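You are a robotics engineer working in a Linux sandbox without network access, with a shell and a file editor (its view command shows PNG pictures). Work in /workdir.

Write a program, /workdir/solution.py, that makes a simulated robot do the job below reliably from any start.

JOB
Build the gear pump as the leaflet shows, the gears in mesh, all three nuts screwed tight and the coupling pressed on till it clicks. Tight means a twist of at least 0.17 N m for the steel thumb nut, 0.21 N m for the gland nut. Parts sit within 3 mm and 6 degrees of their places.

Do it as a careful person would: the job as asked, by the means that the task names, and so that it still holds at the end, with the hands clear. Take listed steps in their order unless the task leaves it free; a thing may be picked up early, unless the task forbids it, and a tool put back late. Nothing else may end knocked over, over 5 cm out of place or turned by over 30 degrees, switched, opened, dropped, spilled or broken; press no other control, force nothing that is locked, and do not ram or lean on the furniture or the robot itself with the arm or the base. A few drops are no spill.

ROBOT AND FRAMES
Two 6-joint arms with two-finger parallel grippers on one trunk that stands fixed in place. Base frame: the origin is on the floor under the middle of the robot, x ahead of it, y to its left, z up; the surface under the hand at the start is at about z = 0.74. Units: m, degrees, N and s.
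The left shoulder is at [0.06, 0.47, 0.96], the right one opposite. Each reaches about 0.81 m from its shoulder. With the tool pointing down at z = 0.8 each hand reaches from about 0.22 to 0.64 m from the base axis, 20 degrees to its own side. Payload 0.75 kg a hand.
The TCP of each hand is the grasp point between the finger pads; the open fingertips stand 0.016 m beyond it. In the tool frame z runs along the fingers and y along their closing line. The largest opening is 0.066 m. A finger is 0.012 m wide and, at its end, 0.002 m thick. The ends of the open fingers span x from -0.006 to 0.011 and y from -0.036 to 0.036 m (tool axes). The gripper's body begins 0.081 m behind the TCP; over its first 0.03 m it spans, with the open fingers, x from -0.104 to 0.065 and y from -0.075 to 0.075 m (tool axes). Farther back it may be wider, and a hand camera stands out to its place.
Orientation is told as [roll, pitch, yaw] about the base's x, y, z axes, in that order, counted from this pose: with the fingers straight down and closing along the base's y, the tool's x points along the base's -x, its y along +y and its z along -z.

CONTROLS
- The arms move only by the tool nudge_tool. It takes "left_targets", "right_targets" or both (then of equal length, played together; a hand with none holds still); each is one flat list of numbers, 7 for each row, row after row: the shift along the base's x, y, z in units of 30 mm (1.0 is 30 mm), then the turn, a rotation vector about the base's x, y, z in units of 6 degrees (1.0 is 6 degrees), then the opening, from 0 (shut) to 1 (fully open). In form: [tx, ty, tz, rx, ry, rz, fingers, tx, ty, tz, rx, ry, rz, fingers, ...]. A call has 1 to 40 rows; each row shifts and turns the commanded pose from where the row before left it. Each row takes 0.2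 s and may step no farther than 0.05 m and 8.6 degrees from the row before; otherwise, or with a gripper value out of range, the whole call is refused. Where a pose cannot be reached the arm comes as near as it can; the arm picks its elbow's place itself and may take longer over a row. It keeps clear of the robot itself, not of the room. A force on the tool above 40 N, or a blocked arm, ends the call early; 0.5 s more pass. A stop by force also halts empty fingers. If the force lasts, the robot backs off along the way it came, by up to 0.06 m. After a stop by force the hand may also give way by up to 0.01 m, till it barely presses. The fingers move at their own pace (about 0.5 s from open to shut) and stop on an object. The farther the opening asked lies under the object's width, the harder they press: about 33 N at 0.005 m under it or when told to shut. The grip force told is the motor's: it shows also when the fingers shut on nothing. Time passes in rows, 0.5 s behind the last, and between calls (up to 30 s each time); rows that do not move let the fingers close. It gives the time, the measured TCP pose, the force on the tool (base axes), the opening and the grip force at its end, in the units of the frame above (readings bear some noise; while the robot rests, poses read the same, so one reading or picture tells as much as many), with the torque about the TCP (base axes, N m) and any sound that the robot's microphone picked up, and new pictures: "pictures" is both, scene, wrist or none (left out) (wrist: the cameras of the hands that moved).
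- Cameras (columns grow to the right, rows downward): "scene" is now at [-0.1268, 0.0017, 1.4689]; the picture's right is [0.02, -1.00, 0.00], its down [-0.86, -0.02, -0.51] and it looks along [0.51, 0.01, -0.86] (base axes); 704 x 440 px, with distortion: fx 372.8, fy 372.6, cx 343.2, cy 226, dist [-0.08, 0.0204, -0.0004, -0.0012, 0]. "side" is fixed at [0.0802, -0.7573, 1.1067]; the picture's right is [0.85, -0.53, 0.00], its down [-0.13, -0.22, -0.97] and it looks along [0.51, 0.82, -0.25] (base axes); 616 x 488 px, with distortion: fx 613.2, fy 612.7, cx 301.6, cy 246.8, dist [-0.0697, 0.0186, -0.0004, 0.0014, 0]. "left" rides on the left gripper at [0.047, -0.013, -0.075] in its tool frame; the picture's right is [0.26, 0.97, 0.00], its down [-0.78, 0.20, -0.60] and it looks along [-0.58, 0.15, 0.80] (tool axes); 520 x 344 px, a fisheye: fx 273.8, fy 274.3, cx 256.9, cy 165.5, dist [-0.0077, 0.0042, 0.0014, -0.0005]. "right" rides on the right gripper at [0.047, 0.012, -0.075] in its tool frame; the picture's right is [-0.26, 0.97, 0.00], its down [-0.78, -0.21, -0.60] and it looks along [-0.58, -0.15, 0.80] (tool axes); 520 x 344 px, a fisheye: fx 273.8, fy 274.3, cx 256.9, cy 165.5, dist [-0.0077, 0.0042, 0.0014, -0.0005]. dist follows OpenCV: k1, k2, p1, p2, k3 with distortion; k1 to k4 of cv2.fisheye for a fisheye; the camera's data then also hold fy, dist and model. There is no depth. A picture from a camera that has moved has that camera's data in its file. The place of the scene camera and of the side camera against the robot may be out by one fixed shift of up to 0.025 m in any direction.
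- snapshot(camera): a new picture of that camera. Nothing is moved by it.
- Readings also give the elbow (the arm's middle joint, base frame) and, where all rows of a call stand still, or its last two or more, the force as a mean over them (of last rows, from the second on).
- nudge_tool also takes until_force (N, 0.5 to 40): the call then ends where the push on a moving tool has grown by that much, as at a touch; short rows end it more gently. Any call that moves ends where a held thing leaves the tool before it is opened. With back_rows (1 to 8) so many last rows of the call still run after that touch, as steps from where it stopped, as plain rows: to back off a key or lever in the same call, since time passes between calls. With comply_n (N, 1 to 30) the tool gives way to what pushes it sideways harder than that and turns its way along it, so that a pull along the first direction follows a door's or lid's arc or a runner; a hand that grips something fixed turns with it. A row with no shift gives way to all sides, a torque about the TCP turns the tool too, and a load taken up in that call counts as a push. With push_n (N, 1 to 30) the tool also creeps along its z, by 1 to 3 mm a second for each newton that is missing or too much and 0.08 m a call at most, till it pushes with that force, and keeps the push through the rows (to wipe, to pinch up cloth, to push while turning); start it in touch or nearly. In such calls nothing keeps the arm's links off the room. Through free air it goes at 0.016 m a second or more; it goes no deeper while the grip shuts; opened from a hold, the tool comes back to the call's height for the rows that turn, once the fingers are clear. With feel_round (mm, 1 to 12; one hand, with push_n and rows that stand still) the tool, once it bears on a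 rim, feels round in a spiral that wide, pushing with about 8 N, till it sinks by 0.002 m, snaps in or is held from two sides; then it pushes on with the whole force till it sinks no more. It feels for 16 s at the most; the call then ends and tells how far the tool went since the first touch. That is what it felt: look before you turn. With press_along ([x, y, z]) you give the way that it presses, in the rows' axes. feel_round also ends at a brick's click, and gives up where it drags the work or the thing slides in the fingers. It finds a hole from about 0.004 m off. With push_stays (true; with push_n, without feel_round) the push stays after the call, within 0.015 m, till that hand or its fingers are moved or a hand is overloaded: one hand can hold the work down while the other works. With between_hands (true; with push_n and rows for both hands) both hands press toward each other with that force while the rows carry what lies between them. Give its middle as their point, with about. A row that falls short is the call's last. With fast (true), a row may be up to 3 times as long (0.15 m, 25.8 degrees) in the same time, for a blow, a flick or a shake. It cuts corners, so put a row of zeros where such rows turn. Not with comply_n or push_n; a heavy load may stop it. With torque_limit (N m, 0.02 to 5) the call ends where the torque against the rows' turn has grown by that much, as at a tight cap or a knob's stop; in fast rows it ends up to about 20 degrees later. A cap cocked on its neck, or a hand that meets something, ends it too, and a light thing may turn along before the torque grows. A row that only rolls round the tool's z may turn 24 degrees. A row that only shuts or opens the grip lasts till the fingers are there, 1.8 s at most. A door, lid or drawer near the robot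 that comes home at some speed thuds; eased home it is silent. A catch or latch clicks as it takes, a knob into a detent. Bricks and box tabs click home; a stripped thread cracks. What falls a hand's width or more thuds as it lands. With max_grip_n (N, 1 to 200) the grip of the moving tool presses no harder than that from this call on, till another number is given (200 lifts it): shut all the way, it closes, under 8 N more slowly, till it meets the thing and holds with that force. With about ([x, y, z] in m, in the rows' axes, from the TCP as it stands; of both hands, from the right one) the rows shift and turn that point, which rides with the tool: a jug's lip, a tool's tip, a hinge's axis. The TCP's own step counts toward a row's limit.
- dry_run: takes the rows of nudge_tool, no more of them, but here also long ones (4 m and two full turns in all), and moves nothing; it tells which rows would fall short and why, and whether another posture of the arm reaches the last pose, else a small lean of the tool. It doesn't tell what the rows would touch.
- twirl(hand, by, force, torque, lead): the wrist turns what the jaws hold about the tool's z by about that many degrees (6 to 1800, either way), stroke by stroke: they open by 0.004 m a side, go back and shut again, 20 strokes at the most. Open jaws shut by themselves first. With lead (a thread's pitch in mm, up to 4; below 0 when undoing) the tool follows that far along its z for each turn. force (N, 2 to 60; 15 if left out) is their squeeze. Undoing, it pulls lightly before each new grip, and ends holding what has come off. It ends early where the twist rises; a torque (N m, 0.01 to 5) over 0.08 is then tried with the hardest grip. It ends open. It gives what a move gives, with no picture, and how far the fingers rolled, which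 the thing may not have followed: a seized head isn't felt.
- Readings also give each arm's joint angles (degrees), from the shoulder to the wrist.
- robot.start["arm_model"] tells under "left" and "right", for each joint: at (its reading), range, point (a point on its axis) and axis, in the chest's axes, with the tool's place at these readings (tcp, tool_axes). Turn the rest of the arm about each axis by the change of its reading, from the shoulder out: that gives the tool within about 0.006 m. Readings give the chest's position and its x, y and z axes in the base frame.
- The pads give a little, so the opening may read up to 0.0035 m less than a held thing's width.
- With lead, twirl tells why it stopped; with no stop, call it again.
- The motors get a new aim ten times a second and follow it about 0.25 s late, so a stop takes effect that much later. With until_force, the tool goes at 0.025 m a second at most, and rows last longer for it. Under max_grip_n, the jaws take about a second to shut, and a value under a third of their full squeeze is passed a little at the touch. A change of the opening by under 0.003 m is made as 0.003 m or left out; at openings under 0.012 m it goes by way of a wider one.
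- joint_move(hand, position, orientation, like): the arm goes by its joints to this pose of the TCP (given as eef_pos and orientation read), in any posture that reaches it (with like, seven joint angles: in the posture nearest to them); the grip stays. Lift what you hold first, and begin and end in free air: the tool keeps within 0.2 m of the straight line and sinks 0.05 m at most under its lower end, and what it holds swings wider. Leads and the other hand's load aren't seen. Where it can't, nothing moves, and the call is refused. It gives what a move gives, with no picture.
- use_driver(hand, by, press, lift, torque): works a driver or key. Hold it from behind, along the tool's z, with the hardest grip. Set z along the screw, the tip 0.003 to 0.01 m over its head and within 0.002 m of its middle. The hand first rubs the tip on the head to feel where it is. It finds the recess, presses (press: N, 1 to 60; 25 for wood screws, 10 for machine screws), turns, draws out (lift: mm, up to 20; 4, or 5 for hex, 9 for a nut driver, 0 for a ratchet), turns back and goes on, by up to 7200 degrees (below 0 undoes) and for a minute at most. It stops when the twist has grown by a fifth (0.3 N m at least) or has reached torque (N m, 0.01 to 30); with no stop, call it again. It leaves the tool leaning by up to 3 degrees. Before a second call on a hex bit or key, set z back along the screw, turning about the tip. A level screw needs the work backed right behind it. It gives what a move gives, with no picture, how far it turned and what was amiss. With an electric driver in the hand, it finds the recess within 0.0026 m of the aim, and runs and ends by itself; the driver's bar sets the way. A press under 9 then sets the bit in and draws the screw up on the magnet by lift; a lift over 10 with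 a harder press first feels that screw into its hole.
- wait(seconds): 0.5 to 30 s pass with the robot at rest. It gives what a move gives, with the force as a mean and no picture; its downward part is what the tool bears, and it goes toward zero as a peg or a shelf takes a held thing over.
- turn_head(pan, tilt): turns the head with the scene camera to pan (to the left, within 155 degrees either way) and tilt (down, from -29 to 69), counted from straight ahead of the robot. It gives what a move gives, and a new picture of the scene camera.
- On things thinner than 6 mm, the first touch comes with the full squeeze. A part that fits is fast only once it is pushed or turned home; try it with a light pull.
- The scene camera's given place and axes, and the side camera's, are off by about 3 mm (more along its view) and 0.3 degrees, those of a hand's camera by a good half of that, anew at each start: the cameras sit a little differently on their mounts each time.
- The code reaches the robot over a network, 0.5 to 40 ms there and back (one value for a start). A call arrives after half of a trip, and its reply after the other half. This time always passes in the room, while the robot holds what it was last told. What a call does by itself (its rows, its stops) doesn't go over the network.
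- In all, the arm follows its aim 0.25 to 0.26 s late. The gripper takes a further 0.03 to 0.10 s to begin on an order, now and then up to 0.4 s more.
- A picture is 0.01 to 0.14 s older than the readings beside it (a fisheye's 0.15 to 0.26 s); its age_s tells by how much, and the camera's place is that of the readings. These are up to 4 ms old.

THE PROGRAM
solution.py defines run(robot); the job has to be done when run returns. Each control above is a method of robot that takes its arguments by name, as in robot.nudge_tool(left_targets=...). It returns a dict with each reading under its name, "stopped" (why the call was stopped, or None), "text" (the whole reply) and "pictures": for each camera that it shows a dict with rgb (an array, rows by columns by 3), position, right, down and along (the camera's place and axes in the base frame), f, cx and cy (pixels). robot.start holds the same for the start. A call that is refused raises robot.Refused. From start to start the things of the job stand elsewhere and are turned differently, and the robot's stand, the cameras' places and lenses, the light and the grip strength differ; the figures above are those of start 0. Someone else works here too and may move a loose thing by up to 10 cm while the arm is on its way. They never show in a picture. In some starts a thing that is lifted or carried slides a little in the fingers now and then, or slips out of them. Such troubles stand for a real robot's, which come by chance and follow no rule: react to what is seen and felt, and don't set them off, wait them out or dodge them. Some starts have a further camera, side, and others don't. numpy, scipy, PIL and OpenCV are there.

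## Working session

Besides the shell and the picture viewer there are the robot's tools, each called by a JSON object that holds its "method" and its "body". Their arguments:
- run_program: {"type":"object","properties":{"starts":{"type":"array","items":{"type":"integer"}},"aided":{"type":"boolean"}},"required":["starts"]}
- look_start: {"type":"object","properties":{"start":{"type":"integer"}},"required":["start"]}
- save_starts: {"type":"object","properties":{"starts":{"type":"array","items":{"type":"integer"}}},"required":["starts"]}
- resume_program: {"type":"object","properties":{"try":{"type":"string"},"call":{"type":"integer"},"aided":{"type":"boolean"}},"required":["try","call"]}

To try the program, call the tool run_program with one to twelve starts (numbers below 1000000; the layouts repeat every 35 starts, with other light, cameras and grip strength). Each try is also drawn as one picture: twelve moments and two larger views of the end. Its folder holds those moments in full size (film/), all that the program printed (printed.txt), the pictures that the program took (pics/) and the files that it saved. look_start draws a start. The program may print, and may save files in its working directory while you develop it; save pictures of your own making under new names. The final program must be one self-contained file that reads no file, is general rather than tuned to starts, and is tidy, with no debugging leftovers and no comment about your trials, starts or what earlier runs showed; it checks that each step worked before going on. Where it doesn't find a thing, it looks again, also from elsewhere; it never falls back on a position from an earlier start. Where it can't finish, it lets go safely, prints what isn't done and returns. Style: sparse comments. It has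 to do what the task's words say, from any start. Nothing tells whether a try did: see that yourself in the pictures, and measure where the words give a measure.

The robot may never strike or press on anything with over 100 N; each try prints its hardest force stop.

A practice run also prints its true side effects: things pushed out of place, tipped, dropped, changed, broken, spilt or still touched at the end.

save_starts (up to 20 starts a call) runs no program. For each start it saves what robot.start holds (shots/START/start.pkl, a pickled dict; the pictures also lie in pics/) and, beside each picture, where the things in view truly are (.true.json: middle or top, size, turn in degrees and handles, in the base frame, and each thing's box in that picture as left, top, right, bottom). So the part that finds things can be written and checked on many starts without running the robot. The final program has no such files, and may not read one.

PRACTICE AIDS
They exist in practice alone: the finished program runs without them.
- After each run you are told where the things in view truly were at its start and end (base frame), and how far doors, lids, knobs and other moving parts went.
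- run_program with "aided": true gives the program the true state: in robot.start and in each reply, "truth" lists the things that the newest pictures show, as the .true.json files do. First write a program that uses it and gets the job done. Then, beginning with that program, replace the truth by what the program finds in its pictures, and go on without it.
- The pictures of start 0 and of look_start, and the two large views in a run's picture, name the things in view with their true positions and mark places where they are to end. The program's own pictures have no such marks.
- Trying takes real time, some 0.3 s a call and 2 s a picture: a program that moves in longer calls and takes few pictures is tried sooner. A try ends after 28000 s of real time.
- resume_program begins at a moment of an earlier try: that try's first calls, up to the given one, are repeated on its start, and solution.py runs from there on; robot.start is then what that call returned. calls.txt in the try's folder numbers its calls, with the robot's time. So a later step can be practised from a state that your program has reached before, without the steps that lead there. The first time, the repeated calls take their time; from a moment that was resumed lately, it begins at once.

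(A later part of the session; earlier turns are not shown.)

```bash
cd /workdir && cat src/c_models.py src/c_survey.py src/d_chain.py
```

```text
# ---------------------------------------------------------------- the things, in mm

def rectangle(x0, x1, y0, y1):
    return np.array([[x0, y0], [x1, y0], [x1, y1], [x0, y1]], float)


def lozenge(extra=0.0):
    half, flat, end, radius = 28 + extra, 26.95, 54.0, 13 + extra
    d = np.array([half, flat - end])
    a = np.arctan2(d[1], d[0]) + np.arccos(radius / np.linalg.norm(d))
    t = np.linspace(a, np.pi - a, 14)
    side = np.vstack([[half, flat], np.c_[radius * np.cos(t), end + radius * np.sin(t)], [-half, flat]])
    return np.vstack([side, -side])


BORE, DOWEL, STUD = (0.0, 12.5), (14.0, 36.0), (0.0, 54.0)
BODY_TOP, STUD_TOP, CASE_TOP, COVER_TOP = 42.0, 80.0, 58.0, 68.0
HERE = np.eye(4)


def jig_shape():
    s = Shape().block(rectangle(-51.64, 51.64, -91.59, 91.59), 1.2, 10.9, top=0.6)
    s.rim(rectangle(-48.71, -37.99, 16.28, 67.36), 10.9, -1, 0.5)
    s.block(lozenge(0.14), 10.9, BODY_TOP, foot=0, side=0.3).block(rectangle(-52, 52, -8, 8), 17, 33, 0, 0, 0)
    for b in (-1, 1):
        for a in (-1, 1):
            s.rim(circle(a * 40, b * 80, 5.11), 15.3, -1, 0.5)
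        s.rim(circle(0, b * BORE[1], 7.86), BODY_TOP, 1, 1.5)
        s.rim(circle(DOWEL[0], b * DOWEL[1], 3.56), BODY_TOP, 1, 1.5)
        s.block(circle(0, b * STUD[1], 3, 24), BODY_TOP, STUD_TOP - 1.4, top=0.3, foot=0, side=0.3)
    return s


def plate_shape(height):
    s = Shape().block(lozenge(), 0, height, foot=0.5, side=0.3)
    for b in (-1, 1):
        s.rim(circle(0, b * STUD[1], 3.25), height, 1, 2).rim(circle(DOWEL[0], b * DOWEL[1], 4.0), height, 1, 2)
    return s


def case_shape():
    s, a = plate_shape(16), np.linspace(-0.45, np.pi + 0.45, 30)
    for b in (-1, 1):
        s.line(np.c_[b * 15.35 * np.cos(a), b * (BORE[1] + 15.35 * np.sin(a)), np.full(30, 16)], 0, 0.7, False)
    return s


def cover_shape():
    s = plate_shape(9.8).block(circle(0, -BORE[1], 7.5), 9.8, 18.9, foot=0.2, side=0.2)
    return s.block(circle(0, BORE[1], 11.0), 9.8, 23.2, foot=0.2, side=0.2).rim(circle(0, BORE[1], 7.85), 23.2, 1, 0.7)


def gear_shape(length):
    low, high = 12.0, 27.6
    s = Shape().block(circle(0, 0, 9.4, 10), low, high, 0, 0, 0)
    for k in range(10):
        tooth = np.array([[9.4, -1.8], [12, -1.7], [14.9, -0.3], [14.9, 0.3], [12, 1.7], [9.4, 1.8]])
        tooth = tooth @ rot(UP * k * np.pi / 5)[:2, :2].T
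        s.block(tooth, low, high, 0, 0, 0.7)
        for z in (low, high):
            s.line(np.c_[tooth, np.full(6, z)], 0, 0.7, False)
    s.block(circle(0, 0, 4, 24), 1, low, 0, 0.5, 0.5)
    return s.block(circle(0, 0, 4, 24), high, length - 1, 0, 0, 0.5).rim(circle(0, 0, 2.85), length, 0, 0.5)


JIG, CASE, COVER, DRIVE, IDLER = jig_shape(), case_shape(), cover_shape(), gear_shape(82), gear_shape(43.5)
RACK = Shape().block(rectangle(-20.2, 20.2, -105.5, 105.5), 0, 15.2, foot=0.3, side=0.3)
BUSH = Shape().block(circle(0, 0, 7.74), 1.1, 13.6).rim(circle(0, 0, 3.95), 13.5, 1, 0.3)
SEAL = Shape().block(circle(0, 0, 7.26), 0.5, 14).rim(circle(0, 0, 4.1), 14, 1, 0.7)
PIN = Shape().block(circle(0, 0, 3.9, 24), 1, 36, 0, 0.5, 1).rim(circle(0, 0, 2.6), 37, 0, 0.5)
NUT = Shape().block(circle(0, 0, 11), 10, 19.6, 0, 0.4, 0.3).block(circle(0, 0, 7.5), 0, 10, 0, 0.4, 0.3)
NUT.rim(circle(0, 0, 10.45), 20).rim(circle(0, 0, 3.1), 19.7, 1, 1.5)
GLAND = Shape().block(circle(0, 0, 14.9), 0, 19.5, top=0).rim(circle(0, 0, 14.54), 20).rim(circle(0, 0, 4.5), 19.6, 1)
COUPLING = Shape().block(circle(0, 0, 12.2), 0, 24)
COUPLING.rim(circle(0, 0, 12.2), 14.47, -1, 0.5).rim(circle(0, 0, 12.2), 12.25, 1, 0.5)

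FINGER_EDGES = [[(8.72, 2.28, 15.92), (16.08, 17.07, -20), 0.12, 0.9], [(-0.94, 0, 15.78), (8.57, 0.09, 15.83), 0.2, 0.8],
                [(-13.59, 3.4, -20), (-0.93, 0, 15.78), 0.0, 0.9]]
FINGER_HULLS = [np.array([[8.7, 0, 16], [8.7, 2.3, 16], [-0.9, 0, 16], [-0.9, 2.3, 16],
                          [22, 29, -48], [22, 5, -48], [-28, 7, -60], [-28, 30, -60]]),
                np.array([[x, y, z] for y in (5, 33)
                          for x, z in ((20, -43), (27, -45), (31, -52), (29, -60), (25, -72), (-24, -72), (-28, -55))])]


def finger_shape(width):
    s = Shape()
    for side in (-1, 1):
        for a, b, t0, t1 in FINGER_EDGES:
            ends = np.array([np.add(a, t * np.subtract(b, a)) for t in (t0, t1)])
            s.line(((ends + [0, width / MM / 2, 0]) * [1, side, 1])[::side], -1, closed=False, gap=0.5)
    return s


def finger_hulls(width):
    return [(hull * MM + [0, width / 2, 0]) * [1, side, 1] for hull in FINGER_HULLS for side in (-1, 1)]


def box(xs, ys, zs):
    return np.array([[x, y, z] for x in xs for y in ys for z in zs]) * MM


HAND_HULLS = [box((-104, 65), (-75, 75), (-81, -150)), box((35, 60), (-25, 25), (-65, -90))]
HAND_CORNERS = np.vstack([box((-104, 65), (-75, 75), (-81, -111)), box((-40, 40), (-40, 40), (-150, -200))])
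DECK_EDGE = np.array([0.188, 0.835])  # x and z of the upper front edge of the robot's own trunk
TIP = np.array([8.7, 0.0, 16.0]) * MM


# ---------------------------------------------------------------- finding things by their colour

# Against the table: log brightness, log red over green, log blue over green; then their spreads.
TINTS = {"table": (-0.08, 0.0, 0.0, 0.25, 0.03, 0.035), "grey": (-0.2, -0.03, 0.115, 0.42, 0.04, 0.045),
         "black": (-1.55, 0.0, 0.03, 0.4, 0.13, 0.15), "green": (-0.9, -0.75, -0.3, 0.45, 0.3, 0.2),
         "orange": (-0.6, 0.7, -0.75, 0.45, 0.2, 0.3), "brass": (-0.75, 0.22, -0.62, 0.45, 0.1, 0.24),
         "blue": (-0.9, -0.55, 0.75, 0.45, 0.3, 0.3)}


class Survey:
    """A picture laid flat on the table, each place rated by its colour."""

    CELL = 1.5 * MM
    AXES = np.arange(0.18, 0.86, CELL), np.arange(-0.52, 0.56, CELL)

    def __init__(self, view):
        self.view, self.level = view, TABLE + 8 * MM
        self.grid = np.stack(np.meshgrid(*self.AXES, indexing="ij"), -1)
        local = apply(inv(view.pose), np.dstack([self.grid, np.full(self.grid.shape[:2], self.level)]))
        self.uv = np.where(local[..., 2:] > 0.01, view.project(local), -1)
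        self.seen = view.is_free(self.uv)
        rgb = np.maximum(view.sample(cv2.GaussianBlur(view.rgb, (0, 0), 0.7), self.uv), 0)
        colour = np.log(rgb + 2) @ np.array([[1 / 3, 1, 0], [1 / 3, -1, -1], [1 / 3, 0, 1]], np.float32)
        near = self.seen & (np.abs(self.grid - [0.45, 0]) < [0.2, 0.42]).all(-1)
        usual = ground = np.median(colour[near], 0) if near.any() else np.zeros(3, np.float32)
        for limit in ([0.5, 0.06, 0.06], [0.25, 0.05, 0.05], [0.15, 0.04, 0.04]):
            bare = (self.seen & (np.abs(colour - ground) < limit).all(-1)).astype(np.float32)[..., None]
            total, weight = (cv2.blur(cv2.blur(a, (31, 31)), (31, 31)) for a in (colour * bare, bare))
            ground = (total + 0.01 * usual) / (weight[..., None] + 0.01)
        odds = np.array([np.exp(-0.5 * (((colour - ground - t[:3]) / t[3:]) ** 2).sum(-1)) for t in TINTS.values()])
        self.share = dict(zip(TINTS, (odds / (odds.sum(0) + 1e-3) * self.seen).astype(np.float32)))

    def outline(self, shape, pose, corner, size, grow=0):
        """What a placed shape covers of a patch of the flat picture."""
        mask, eye = np.zeros(size, np.uint8), self.view.pose[:3, 3]
        for ring, _, z0, z1, _ in shape.blocks:
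            X = apply(pose, np.vstack([np.c_[ring, np.full(len(ring), z)] for z in (z0, z1)]))
            xy = eye[:2] + (X - eye)[:, :2] * (eye[2] - self.level) / np.maximum(eye[2] - X[:, 2:], 0.01)
            cv2.fillConvexPoly(mask, cv2.convexHull(np.int32((xy - corner)[:, ::-1] / self.CELL * 8)), 1, shift=3)
        return ndimage.binary_dilation(mask, iterations=grow) if grow else mask > 0

    def explained(self, known):
        mask = np.zeros(self.seen.shape, bool)
        for shape, pose in known:
            mask |= self.outline(shape, pose, self.grid[0, 0], mask.shape)
        return ndimage.binary_dilation(mask, iterations=2)

    def search(self, shape, tints, rests, known=(), near=None, reach=np.inf):
        """The likeliest places of a shape that lies in one of the poses rests, as (score, pose), best first."""
        taken = self.explained(known)
        like = sum(self.share[tint] for tint in tints) * ~taken
        ground = np.where(taken | ~self.seen, np.float32(1), self.share["table"])
        middle = np.array([0.45, 0.0]) if near is None else near[:2]
        half = int((np.linalg.norm(shape.cloud, axis=1).max() + 0.02) / self.CELL)
        scores = []
        for rest in rests:
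            patch = shape, shifted(rest, [*middle, TABLE]), middle - half * self.CELL, (2 * half + 1,) * 2
            inside, ring = self.outline(*patch), self.outline(*patch, 6) & ~self.outline(*patch, 3)
            filled, apart = (cv2.filter2D(a, -1, b / b.sum()) for a, b in ((like, inside), (ground, ring)))
            scores.append(filled * apart ** 3)
        best = np.max(scores, 0) * (np.linalg.norm(self.grid - middle, axis=-1) < reach)
        found = []
        for _ in range(4):
            k = np.unravel_index(best.argmax(), best.shape)
            found.append((best[k], shifted(rests[np.argmax([s[k] for s in scores])], [*self.grid[k], TABLE])))
            best *= ~self.outline(shape, found[-1][1], self.grid[0, 0], best.shape, 4)
        return found

    def board(self, known):
        """Points of the biggest thing that rises behind the work, taken as a wall that leans back a little."""
        other = self.seen & (self.share["table"] < 0.3) & (self.grid[..., 0] > 0.4) & ~self.explained(known)
        labels, n = ndimage.label(ndimage.binary_opening(ndimage.binary_closing(other, iterations=2), iterations=5))
        region = labels == 1 + np.argmax(np.bincount(labels.ravel(), minlength=2)[1:])
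        foot = np.array([self.grid[column.argmax(), k] for k, column in enumerate(region.T) if k % 4 == 0 and column.any()])
        return np.array([[x + 0.2 * z, y, TABLE + z] for x, y in foot for z in np.arange(0, 0.27, 0.01)]).reshape(-1, 3)


# ---------------------------------------------------------------- kinematics

SHOULDER, ELBOW, TWIST, BEND, ROLL = 1, 2, 3, 4, 5


class Chain:
    """An arm's six joints, with the errors between its read and its true pose as a Kalman state."""

    JOINTS = [0, 1, 3, 4, 5, 6]
    ERRORS = np.r_[np.array([1.0, 1.2, 1.2, 3, 3, 3.5]) * DEG, 0.4 * DEG, 0.4 * DEG,
                   [12 * MM] * 3, 0.4 * DEG, 0.4 * DEG, 1.0 * DEG, [0.7 * MM] * 3, [0.15 * DEG] * 3]

    def __init__(self, start, side):
        model = start["arm_model"][side]
        chest = frame(start["chest position"], np.array(start["chest axes"]).T)
        self.zero = np.array(model["at"])[self.JOINTS] * DEG
        self.limits = np.array(model["range"])[self.JOINTS] * DEG
        self.points = apply(chest, np.array(model["point"])[self.JOINTS])
        self.axes = unit(np.array(model["axis"])[self.JOINTS] @ chest[:3, :3].T)
        u, _, v = np.linalg.svd(np.array(model["tool_axes"]).T)
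        self.tool = chest @ frame(model["tcp"], u @ v)
        self.error = np.zeros(len(self.ERRORS))
        self.cov = np.diag(self.ERRORS ** 2)

    @property
    def shift(self):
        """Where the robot stands in the frame that the jig was found in."""
        return self.error[8:11]

    @property
    def shoulder(self):
        return self.points[1] + self.shift

    def links(self, q):
        """The tool's pose as the motors read it, and each joint's axis and place."""
        R, p, axes, points = np.eye(3), np.zeros(3), np.zeros((6, 3)), np.zeros((6, 3))
        for j, angle in enumerate(q - self.zero):
            axes[j], points[j] = R @ self.axes[j], R @ self.points[j] + p
            R = R @ rot(self.axes[j] * angle)
            p = points[j] - R @ self.points[j]
        return frame(p, R) @ self.tool, axes, points

    def read(self, q):
        return self.links(q)[0]

    def forward(self, q):
        """The read pose and its Jacobian."""
        T, axes, points = self.links(q)
        return T, np.vstack([np.cross(axes, T[:3, 3] - points).T, axes.T])

    def load(self, q):
        """The arm's weight about each joint, as a lever in metres."""
        T, axes, points = self.links(q)
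        masses = [(0.75, points[2], 2), (1.1, apply(T, [0, 0, -0.2]), 3), (1.0, apply(T, [0, 0, -0.12]), 5)]
        return sum(m * np.cross(axes, at - points)[:, 2] * (np.arange(6) < n) for m, at, n in masses)

    def lever(self, q, point):
        T, axes, points = self.links(q)
        return np.cross(axes, apply(T, point) - points)[:, 2]

    def true(self, q, error=None):
        e = self.error if error is None else error
        lever = self.forward(q)[1][2, 1:3] / 0.5
        T = self.read(q + e[:6] + np.r_[0, e[6:8] * lever, 0, 0, 0])
        return frame(self.points[1]) @ step(e[8:14]) @ frame(-self.points[1]) @ T @ step(e[14:])

    def solve(self, goal, q, pose=None, damping=1e-7):
        """Joint angles near q that give the goal, or None."""
        q = np.array(q, float)
        for _ in range(40):
            T, J = self.forward(q)
            T = pose(q) if pose else T
            miss = np.r_[goal[:3, 3] - T[:3, 3], rotvec(goal[:3, :3] @ T[:3, :3].T)]
            if np.abs(miss).max() < (2e-5 if pose else 1e-7):
                return q
            d = np.linalg.solve(J.T @ J + damping * np.eye(6), J.T @ miss)
            q += d * min(1, 0.4 / np.abs(d).max())
        return q if np.abs(miss).max() < 1e-3 else None

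    def angles(self, reply, side):
        """Joint angles that agree best with both rounded readings, of the joints and of the tool."""
        q = np.array(reply[side + "_joint angles"])[self.JOINTS] * DEG
        R = Rotation.from_euler("xyz", reply[side + "_orientation"], degrees=True).as_matrix() @ DOWN
        T, J = self.forward(q)
        weight = np.repeat([0.04 * DEG / (0.05 * MM), 1], 3)
        miss = np.r_[reply[side + "_eef_pos"] - T[:3, 3], rotvec(R @ T[:3, :3].T)] * weight
        return q + np.linalg.lstsq(np.vstack([J * weight[:, None], np.eye(6)]), np.r_[miss, np.zeros(6)], rcond=None)[0]

    def stretch(self, pose):
        """Distance from the shoulder to the wrist."""
        return np.linalg.norm(apply(pose, [0, 0, -0.2]) - self.shoulder)

    def posture(self, goal):
        """The joint angles for a true pose, with the wrist bent the usual way, or None."""
        toward = apply(goal, [0, 0, -0.2]) - self.shoulder
        seed = np.r_[np.arctan2(toward[1], toward[0]) * self.axes[0, 2], 0.6, 1.3, 0.1, 0.6, 0.0]
        q = self.solve(goal, seed, self.true)
        if q is not None and wrap(q[4]) < 0:
            q = self.solve(goal, np.r_[q[:3], q[3] + np.pi, -q[4], q[5] + np.pi], self.true)
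        return None if q is None else wrap(q)

    def doubt(self, q, place):
        """How a place seen from the hand moves with each error, and its covariance."""
        back, seen = inv(place), inv(self.true(q)) @ place
        H = np.transpose([unstep(back @ self.true(q, self.error + d) @ seen) for d in np.eye(len(self.error)) * 1e-5]) / 1e-5
        return H, H @ self.cov @ H.T

    def learn(self, q, place, found):
        """Corrects the errors by a fit of something whose place is known."""
        self.cov[14:, 14:] += spread(0.1, 0.1, 0.1, 0.03, 0.03, 0.03)
        seen, before = inv(self.true(q)) @ found.pose, self.error
        for _ in range(2):
            H, cov = self.doubt(q, place)
            miss = unstep(inv(place) @ self.true(q) @ seen) - H @ (self.error - before)
            cov += spread(0.15, 0.15, 0.15, 0.1, 0.1, 0.05)
            gain = self.cov @ H.T @ np.linalg.solve(np.eye(6) + found.info @ cov, found.info)
            self.error = before - gain @ miss
        self.cov = self.cov - gain @ H @ self.cov
        self.cov = (self.cov + self.cov.T) / 2
```

```bash
cd /workdir && cat src/e_arm.py src/f_plan.py src/g_bench.py
```

```text
# ---------------------------------------------------------------- the arms

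HEAVY = 2.0


class Trouble(Exception):
    """A step didn't work."""


class Slipped(Trouble):
    """The fingers have lost what they held."""


class Blocked(Trouble):
    """A move has been stopped."""


class Arm:
    """Moves one soft arm to true poses: each joint is led by as much as weight and friction hold it back."""

    OPEN = 0.066
    LIFTS = 0.555  # farther out, the shoulder can't raise a heavy part
    DROOP = np.array([0, 1.0, 0.73, 7.4, 3.7, 0]) * DEG
    PLAY = np.array([0.11, 0.21, 0.3, 0.1, 0.15, 0.1]) * DEG
    PLAY_BY_LOAD = np.array([0, 0.51, 0, 0, 0, 0]) * DEG
    GIVE = np.array([0, 0.28, 0.17, 0.3, 0.4, 5.0]) * DEG

    def __init__(self, robot, side):
        self.robot, self.side = robot, side
        self.chain = Chain(robot.start, side)
        self.trim = np.zeros(12)
        self.trim_cov = np.diag(np.array([0.02, 0.08, 0.08, 0.06, 0.06, 0.03, 0.03, 0.1, 0.08, 0.05, 0.05, 0.05]) * DEG) ** 2
        self.opening, self.span, self.parked, self.clicked = self.OPEN, 0.0, False, False
        self.weight, self.push, self.centre, self.bare = 0.0, 0.0, np.zeros(3), None
        self.note(robot.start)
        self.aim, self.lost = self.q + self.band(self.q)[0], True
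        picture = robot.start["pictures"][side]
        self.lens = inv(self.chain.read(self.q)) @ View(picture).pose
        self.lens_doubt = spread(1.2, 1.2, 2, 0.12, 0.12, 0.12)
        self.find_lens(picture)

    def note(self, reply):
        self.reply = reply
        self.q = self.chain.angles(reply, self.side)
        self.pose = self.chain.true(self.q)
        self.width = reply[self.side + "_grip_width"]
        self.force = np.array(reply.get(self.side + "_mean force", reply[self.side + "_wrist_force"]))
        self.twist = reply[self.side + "_moment"][2]
        self.clicked |= bool(re.search(r"heard:.*(snap|click)", reply.get("text", "")))

    def out(self, pose):
        return np.linalg.norm(pose[:2, 3] - self.chain.shoulder[:2])

    def find_lens(self, picture):
        """Finds how the camera sits on the hand from the edges of the fingers."""
        view, A = View(picture), adjoint(self.lens)
        view.pose = self.lens
        found = fit(view, HERE, A @ self.lens_doubt @ A.T, [(finger_shape(self.width), HERE)], search=12, reach=5)
        if found.support > 0.7:
            self.lens = inv(found.pose) @ self.lens
            self.lens_doubt = np.linalg.inv(np.linalg.inv(self.lens_doubt) + A.T @ found.info @ A)

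    def look(self):
        self.drive([], still=1, pictures="wrist")
        view = View(self.reply["pictures"][self.side])
        view.pose = self.pose @ self.lens
        for hull in finger_hulls(self.width):
            view.cover(apply(inv(self.lens), hull))
        return view

    def band(self, q):
        """Middle and half width of the range of leads within which each joint stays put."""
        load = self.chain.load(q)
        cargo = self.GIVE * (self.weight - self.push) * self.chain.lever(q, self.centre)
        return (self.DROOP * load + cargo + self.trim[:6],
                self.PLAY + self.PLAY_BY_LOAD * np.abs(load + cargo / DEG * 0.6) + self.trim[6:])

    def carry(self, weight, centre=np.zeros(3)):
        """Tells of a load in the hand; what is learnt under a heavy one is forgotten with it."""
        if self.weight > HEAVY:
            self.trim, self.trim_cov, self.chain.error, self.chain.cov = self.bare
        if weight > HEAVY:
            self.bare = [a.copy() for a in (self.trim, self.trim_cov, self.chain.error, self.chain.cov)]
            self.chain.cov[14:, 14:] += spread(0.4, 0.4, 0.4, 0.1, 0.1, 0.1)
        self.weight, self.push, self.centre = weight, 0.0, centre
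        self.pose = self.chain.true(self.q)

    def learn_band(self, ways):
        k = np.nonzero(ways)[0]
        middle, half = self.band(self.q)
        back = np.linalg.pinv(self.chain.forward(self.q)[1])[k]
        noise = back @ spread(0.6, 0.6, 0.6, 0.23, 0.23, 0.23) @ back.T + np.eye(len(k)) * (0.06 * DEG) ** 2
        H = np.c_[np.eye(6), np.diag(ways)][k]
        self.trim_cov[:6, :6] += np.eye(6) * (0.015 * DEG) ** 2
        self.trim_cov += np.diag(np.array([0, 2, 1, 1, 1, 2, 0, 0, 0, 0, 0, 0]) * 0.01 * DEG * self.weight) ** 2
        miss, cov = (self.aim - self.q - middle - half * ways)[k], H @ self.trim_cov @ H.T + noise
        if len(k) and miss @ np.linalg.solve(cov, miss) < 25:
            gain = self.trim_cov @ H.T @ np.linalg.inv(cov)
            self.trim += gain @ miss
            self.trim_cov -= gain @ H @ self.trim_cov
        elif len(k):
            self.trim_cov[k, k] += (0.3 * miss) ** 2

    def drive(self, aims, still=0, **options):
        """Sends commanded joint angles as rows."""
        rows, last = [], self.chain.read(self.aim)
        for aim in aims:
            T = self.chain.read(aim)
            row = np.r_[(T[:3, 3] - last[:3, 3]) / 0.03, rotvec(T[:3, :3] @ last[:3, :3].T) / (6 * DEG)]
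            n = int(max(np.linalg.norm(row[:3]) / 1.6, np.linalg.norm(row[3:]) / 1.4)) + 1
            rows += [row / n] * n
            last, self.aim = T, aim
        rows += [np.zeros(6)] * still
        for k in range(0, len(rows), 40):
            flat = [round(float(v), 5) for row in rows[k:k + 40] for v in (*row, self.opening / self.OPEN)]
            self.note(self.robot.nudge_tool(**{self.side + "_targets": flat}, **options))
            stopped = self.reply["stopped"] or ("is now the" in self.reply["text"] and "out of reach")
            if stopped:
                self.jump(self.q)
            if self.width < self.span - 4 * MM:
                raise Slipped(f"the {self.side} hand holds nothing")
            if stopped:
                raise Blocked(stopped)

    def track(self, path, free=True, **options):
        """Follows a path of joint angles, taking up each joint's friction ahead of its motion."""
        at, aims, least = self.q, [], 0.06 * DEG
        ways, spent = np.zeros(6), self.weight > HEAVY and self.out(self.pose) > self.LIFTS + 0.05
        for k, q in enumerate(path):
            ahead = path[min(k + 2, len(path) - 1)] - at
            ways = np.where(np.abs(ahead) > least, np.sign(ahead), ways)
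            ways[1] = max(ways[1], 0) if spent else ways[1]
            middle, half = self.band(q)
            if k == 0 and np.abs(self.q + middle + half * ways - self.aim).max() > 0.5 * DEG:
                aims.append(self.q + middle + 0.8 * half * ways)
            aims.append(q + middle + half * ways)
            at = q
        before = self.q
        self.drive(aims, **options)
        if free:
            self.learn_band(ways * (ways * (self.q - before) > 0.1 * DEG))

    def follow(self, poses, **options):
        path = [self.q]
        for pose in poses:
            path.append(self.chain.solve(pose, path[-1], self.chain.true))
            if path[-1] is None:
                raise Trouble(f"the {self.side} arm can't reach a pose")
        self.track(path[1:], **options)

    def line(self, goal, pace=0.015, **options):
        """A straight way, pace metres a row."""
        start = self.pose
        shift, turn = goal[:3, 3] - start[:3, 3], rotvec(goal[:3, :3] @ start[:3, :3].T)
        n = int(max(np.linalg.norm(shift) / pace, np.linalg.norm(turn) / (7 * DEG))) + 1
        self.follow([frame(start[:3, 3] + shift * t, rot(turn * t) @ start[:3, :3])
                     for t in np.arange(1, n + 1) / n], **options)

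    def rise(self, height, pace=0.005, back=0.0):
        self.line(shifted(self.pose, UP * height - self.pose[:3, 2] * back), pace)

    def descend(self, goal, gain=0.6, pace=0.004):
        """Goes on down to goal's height, mending part of the sideways miss."""
        self.slide((goal[:3, 3] - self.pose[:3, 3]) * [gain, gain, 1], pace)

    def slide(self, shift, pace=0.002, **options):
        """Shifts the commanded pose as it is."""
        n, start = int(np.linalg.norm(shift) / pace) + 1, self.chain.read(self.aim)
        aims = [self.aim]
        for k in range(n):
            aims.append(self.chain.solve(shifted(start, np.multiply(shift, (k + 1) / n)), aims[-1]))
            if aims[-1] is None:
                raise Trouble(f"the {self.side} arm can't reach a pose")
        self.drive(aims[1:], **options)

    def jump(self, q):
        """Goes by the joints; this also makes the commanded pose known again."""
        middle, half = self.band(q)
        self.aim = q + middle + half * np.sign(q - self.q) * (np.abs(q - self.q) > 0.1 * DEG)
        T = self.chain.read(self.aim)
        try:
            self.note(self.robot.joint_move(
                hand=self.side, position=T[:3, 3].tolist(), like=np.insert(self.aim / DEG, 2, 0).tolist(),
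                orientation=Rotation.from_matrix(T[:3, :3] @ DOWN).as_euler("xyz", degrees=True).tolist()))
            self.lost = bool(self.reply["stopped"])
        except self.robot.Refused:
            self.lost = True
        if self.lost:
            self.aim = self.q.copy()

    def open(self, width):
        self.opening, self.span = min(width, self.OPEN), 0.0
        self.drive([], still=1)

    def shut(self, span):
        """Shuts on something that wide, and from then on checks that it is still there."""
        self.opening, self.span = 0.0, span
        self.drive([], still=1)
        if self.width > span + 4 * MM:
            raise Slipped(f"the {self.side} hand has caught something else")


# ---------------------------------------------------------------- where a hand may go

def price(option):
    return option[0]


def cheapest(options):
    return min(options, key=price, default=(np.inf, None, None))


def pinch(point, heading, lean, ahead=0.5 * MM):
    """Tool pose whose lowest finger corners are level with point and a little short of it."""
    T = leaning(np.zeros(3), heading, lean)
    return shifted(T, point - apply(T, TIP) - ahead * np.array([np.cos(heading), np.sin(heading), 0]))


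def viewpoint(arm, target, heading, lean, distance):
    """Tool pose whose camera sees target just ahead of the fingertips."""
    T, eye = leaning(np.zeros(3), heading, lean), arm.lens[:3, 3]
    return shifted(T, target - apply(T, eye + unit(np.array([0.016, 0, 0.016]) - eye) * distance))


class Hand:
    """The hand's hulls at one opening, for telling how near it comes to things."""

    def __init__(self, width):
        hulls = finger_hulls(width) + HAND_HULLS
        self.margins = np.array([0, 0, 2, 2, 2, 2]) * MM
        self.planes = [np.unique(ConvexHull(hull).equations.round(6), axis=0) for hull in hulls]
        self.corners = np.vstack(hulls[2:])

    def clearance(self, pose, cloud):
        cloud = cloud[cloud[:, 2] > apply(pose, TIP)[2] - MM]
        local = apply(inv(pose), cloud[np.linalg.norm(cloud - apply(pose, [0, 0, -0.06]), axis=1) < 0.16])
        gaps = [(local @ planes[:, :3].T + planes[:, 3]).max(1).min(initial=1.0) for planes in self.planes]
        return min((gaps - self.margins).min(), apply(pose, self.corners)[:, 2].min() - TABLE - 4 * MM)


@functools.lru_cache(maxsize=None)
def hand(width):
    return Hand(width)


def strain(arm, pose):
    """How awkward a pose is for an arm: 0 is easy, infinite is not to be taken."""
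    room = ((apply(pose, HAND_CORNERS) - arm.chain.shift)[:, ::2] - DECK_EDGE).max(1).min() / MM
    if arm.chain.stretch(pose) > 0.61 or room < 6:
        return np.inf
    q = arm.chain.posture(pose)
    if q is None:
        return np.inf
    _, shoulder, elbow, twist, bend, roll = q / DEG
    if shoulder > 67.5 or not 33 < elbow < 150 or abs(twist) > 150 or not 17 < bend < 115 or abs(roll) > 160:
        return np.inf
    return max(0, 62 - elbow) ** 2 / 300 + max(0, 35 - bend) ** 2 / 150 + (twist / 90) ** 2 + max(0, 30 - room) ** 2 / 400


def best_heading(arm, place, lean, hand, cloud, headings=None):
    """The cost and heading of the best of the poses place(heading, lean)."""
    if headings is None:
        headings = bearing(place(0, lean)[:3, 3] - arm.chain.shoulder) + np.arange(-72, 73, 6) * DEG
    best = np.inf, None
    for heading in headings:
        pose = place(heading, lean)
        cost = strain(arm, pose)
        if cost < best[0]:
            gap = hand.clearance(pose, cloud) / MM
            cost += np.inf if gap < 1.5 else max(0, 7 - gap) ** 2 / 5
        if cost < best[0]:
            best = cost, heading
    return best


# ---------------------------------------------------------------- the bench

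def yaws(gap):
    return [upright([0, 0, 0], a * DEG) for a in np.arange(-90, 90, gap)]


def best_fit(fits):
    return max(fits, key=lambda f: f.merit)


class Thing:
    """Something on the table. Exact things serve to correct the arms; doubt is in mm."""

    tints, spin, exact, loose = (), 0.01, False, False

    def __init__(self, shape, pose=None):
        self.shape, self.pose, self.doubt = shape, pose, 6.0

    def where(self):
        return self.pose


class Bench:
    """Both arms and what is known of the things."""

    def __init__(self, robot):
        self.robot = robot
        self.left, self.right = Arm(robot, "left"), Arm(robot, "right")
        self.jig, self.rack = Thing(JIG), Thing(RACK)
        self.jig.exact = True
        self.things = [self.jig, self.rack]
        self.board, self.eye_shift = np.zeros((0, 3)), np.zeros(3)

    def other(self, arm):
        return self.left if arm is self.right else self.right

    def placed(self, *but):
        return [(t.shape, t.pose) for t in self.things if t not in but and t.pose is not None]

    def cloud(self, *but):
        return np.vstack([self.board] + [apply(pose, shape.cloud) for shape, pose in self.placed(*but)])

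    def screens(self, view, *but):
        around = [(t.shape, t.where()) for t in self.things if t not in but and t.where() is not None]
        return [(shape, pose) for shape, pose in around if np.linalg.norm(pose[:3, 3] - view.pose[:3, 3]) < 0.3]

    def travel(self, arm, goal, hang=0.0):
        """Rises, crosses over everything and comes to rest at or above goal; hang is the load's depth under the tool."""
        self.park(self.other(arm))
        top = max([apply(pose, shape.cloud)[:, 2].max() for shape, pose in self.placed()], default=0)
        self.cross(arm, goal, max(TABLE + 0.15, top + max(hang, 0.015) + 0.03))

    def park(self, arm):
        if not arm.parked:
            self.cross(arm, leaning([0.3, np.sign(arm.chain.shoulder[1]) * 0.45, 1.0], 0, 0), TABLE + 0.17)
            arm.parked = True

    def cross(self, arm, goal, level):
        def raised(pose):
            pose = shifted(pose, UP * max(0, level - pose[2, 3]))
            while arm.chain.stretch(pose) > 0.594:
                pose = shifted(pose, unit(arm.chain.shoulder - pose[:3, 3]) * [1, 1, 0] * 0.002)
            return pose

        arm.parked = False
        if arm.pose[2, 3] < level - 0.01:
            arm.line(raised(arm.pose), 0.025)
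        if arm.lost:
            arm.jump(arm.q)
        start, end = arm.q, arm.chain.posture(raised(goal))
        if end is None:
            raise Trouble(f"the {arm.side} arm can't reach a pose")
        way = [arm.chain.true(start + (end - start) * t) for t in np.linspace(0, 1, 6)]
        n = int(sum(max(np.linalg.norm(d[:3]) / 0.028, np.linalg.norm(d[3:]) / (6 * DEG))
                    for d in (unstep(inv(a) @ b) for a, b in zip(way, way[1:])))) + 2
        t = np.arange(1, n + 1) / n
        arm.follow([raised(arm.chain.true(start + (end - start) * s)) for s in (t + 3 * t ** 2 - 2 * t ** 3) / 2])
        if arm.weight < HEAVY:
            arm.jump(arm.q)

    def overlook(self, arm, point, turn=0.0, lean=15.0, distance=0.19):
        """A picture of point from above; turn and lean are in degrees."""
        heading = bearing(point - arm.chain.shoulder) + turn * DEG
        self.travel(arm, viewpoint(arm, point, heading, lean * DEG, distance))
        return arm.look()

    def scenes(self):
        """Pictures of the scene camera with the arms out of its way."""
        self.park(self.left)
        self.park(self.right)
        for pan, tilt in ((0, 48), (15, 56), (-15, 42)):
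            view = View(self.robot.turn_head(pan=pan, tilt=tilt)["pictures"]["scene"])
            view.pose = shifted(view.pose, self.eye_shift)
            yield view

    def find_fixtures(self):
        for view in self.scenes():
            guess = Survey(view).search(JIG, ["blue"], yaws(6))[0][1]
            found = best_fit(fit(view, guess @ upright([0, 0, 0], a), spread(5, 5, 15, 0.3, 0.3, 4), [(JIG, HERE)],
                                 search=4, reach=3) for a in (0, np.pi))
            if found.support < 0.5:
                continue
            sunk = UP * (TABLE - found.pose[2, 3])
            self.eye_shift, view.pose = self.eye_shift + sunk, shifted(view.pose, sunk)
            self.jig.pose = upright(found.pose[:3, 3] + sunk, yaw_of(found.pose))
            sight = Survey(view)
            score, guess = sight.search(RACK, ["grey", "brass"], yaws(4), self.placed())[0]
            if score > 0.2:
                pose = fit(view, guess, spread(4, 4, 0.5, 0.2, 0.2, 3), [(RACK, HERE)], search=3, reach=2).pose
                gears = sight.grid[sight.outline(RACK, pose, sight.grid[0, 0], sight.seen.shape, 8) & (sight.share["brass"] > 0.5)]
                flipped = ((gears - pose[:2, 3]) @ pose[:2, 1]).sum() < 0
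                self.rack.pose = upright([*pose[:2, 3], TABLE], yaw_of(pose) + np.pi * flipped)
                return sight
        raise Trouble("the jig and the rack aren't seen")

    def see_jig(self, arm, view):
        """Corrects the arm's errors by a picture of the jig and of what sits on it."""
        place, exact = self.jig.pose, [t for t in self.things if t.exact]
        things, screens = [(t.shape, inv(place) @ t.pose) for t in exact], self.screens(view, *exact)
        doubt = arm.chain.doubt(arm.q, place)[1]
        cov = 4 * doubt + spread(0.5, 0.5, 0.5, 0.2, 0.2, 0.2)
        if np.trace(doubt[:3, :3]) > (4 * MM) ** 2:
            blue = Survey(view).search(JIG, ["blue"], [upright([0, 0, 0], yaw_of(place))], near=place[:3, 3], reach=0.09)
            found = best_fit(fit(view, guess, cov, things, screens, 55, 8, 6) for guess in (place, blue[0][1]))
        else:
            found = fit(view, place, cov, things, screens, 8, 2)
        found = fit(view, found.pose, spread(5, 5, 5, 2, 2, 2), things, screens, reach=3)
        if found.support < 0.55 or found.count < 20:
            return False
        arm.chain.learn(arm.q, place, found)
        arm.pose = arm.chain.true(arm.q)
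        view.pose = arm.pose @ arm.lens
        return True

    def calibrate(self, arm):
        side, seen = np.sign(arm.chain.shoulder[1]), 0
        for turn, lean, distance in ((0, 8, 0.22), (30, 14, 0.2), (-32, 20, 0.19), (0, -8, 0.2), (0, 30, 0.17)) * 2:
            with contextlib.suppress(Trouble):
                seen += self.see_jig(arm, self.overlook(arm, apply(self.jig.pose, UP * 0.03), side * turn, lean, distance))
            if seen == 5:
                return
        raise Trouble(f"the {arm.side} hand's camera doesn't see the jig")

    def spot(self, view, thing, guesses=None, least=0.45):
        """Finds a standing thing anew in a hand's picture."""
        search = int(min(2.5 * thing.doubt * MM * view.focal[0] / np.linalg.norm(thing.pose[:3, 3] - view.pose[:3, 3]), 36))
        tilt = max(0.2, 0.1 * thing.doubt)
        cov = spread(thing.doubt, thing.doubt, max(0.7, 0.3 * thing.doubt), tilt, tilt, thing.spin * min(thing.doubt, 3))
        found = best_fit(fit(view, guess, cov, [(thing.shape, HERE)], self.screens(view, thing), search, 4)
                         for guess in guesses or [thing.pose])
        if found.support < least or found.count < 12:
            return False
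        thing.pose, thing.doubt = found.pose, 1.0
        return True

    def spot_near(self, view, part, radius):
        for thing in self.things:
            if thing.loose and thing.pose is not None and 0 < np.linalg.norm(thing.pose[:3, 3] - part.pose[:3, 3]) < radius:
                self.spot(view, thing)

    def survey(self, sight, parts):
        """Finds loose parts by their colour and outline."""
        known = self.placed(*parts)
        for part in sorted(parts, key=lambda p: -len(p.shape.cloud)):
            pose = part.pick_out(sight, known)
            if pose is None or part.pose is None or np.linalg.norm(pose[:3, 3] - part.pose[:3, 3]) > 0.012:
                part.pose, part.doubt = pose, 6.0
            if pose is not None:
                known.append((part.shape, pose))

    def refresh(self):
        self.survey(Survey(next(self.scenes())), [t for t in self.things if t.loose])

    def seek(self, part):
        """Looks for a part with the scene camera, then with each hand from above."""
        for view in self.scenes():
            self.survey(Survey(view), [t for t in self.things if t.loose])
            if part.pose is not None:
                return
        for arm, x, y in ((self.left, 0.6, 0.15), (self.left, 0.6, 0.36), (self.left, 0.4, 0.15),
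                          (self.right, 0.6, -0.1), (self.right, 0.4, -0.15)):
            self.survey(Survey(self.overlook(arm, np.array([x, y, TABLE]), 0, 5, 0.3)), [part])
            if part.pose is not None:
                return
        raise Trouble(f"the {part.name} isn't seen")

    def free_spots(self, part, gap):
        """Places on the table's bare middle that lie at least gap from everything else."""
        grid = np.mgrid[0.3:0.6:0.015, -0.36:0.36:0.015].reshape(2, -1).T
        return grid[cKDTree(self.cloud(part)[:, :2]).query(grid)[0] > gap]
```

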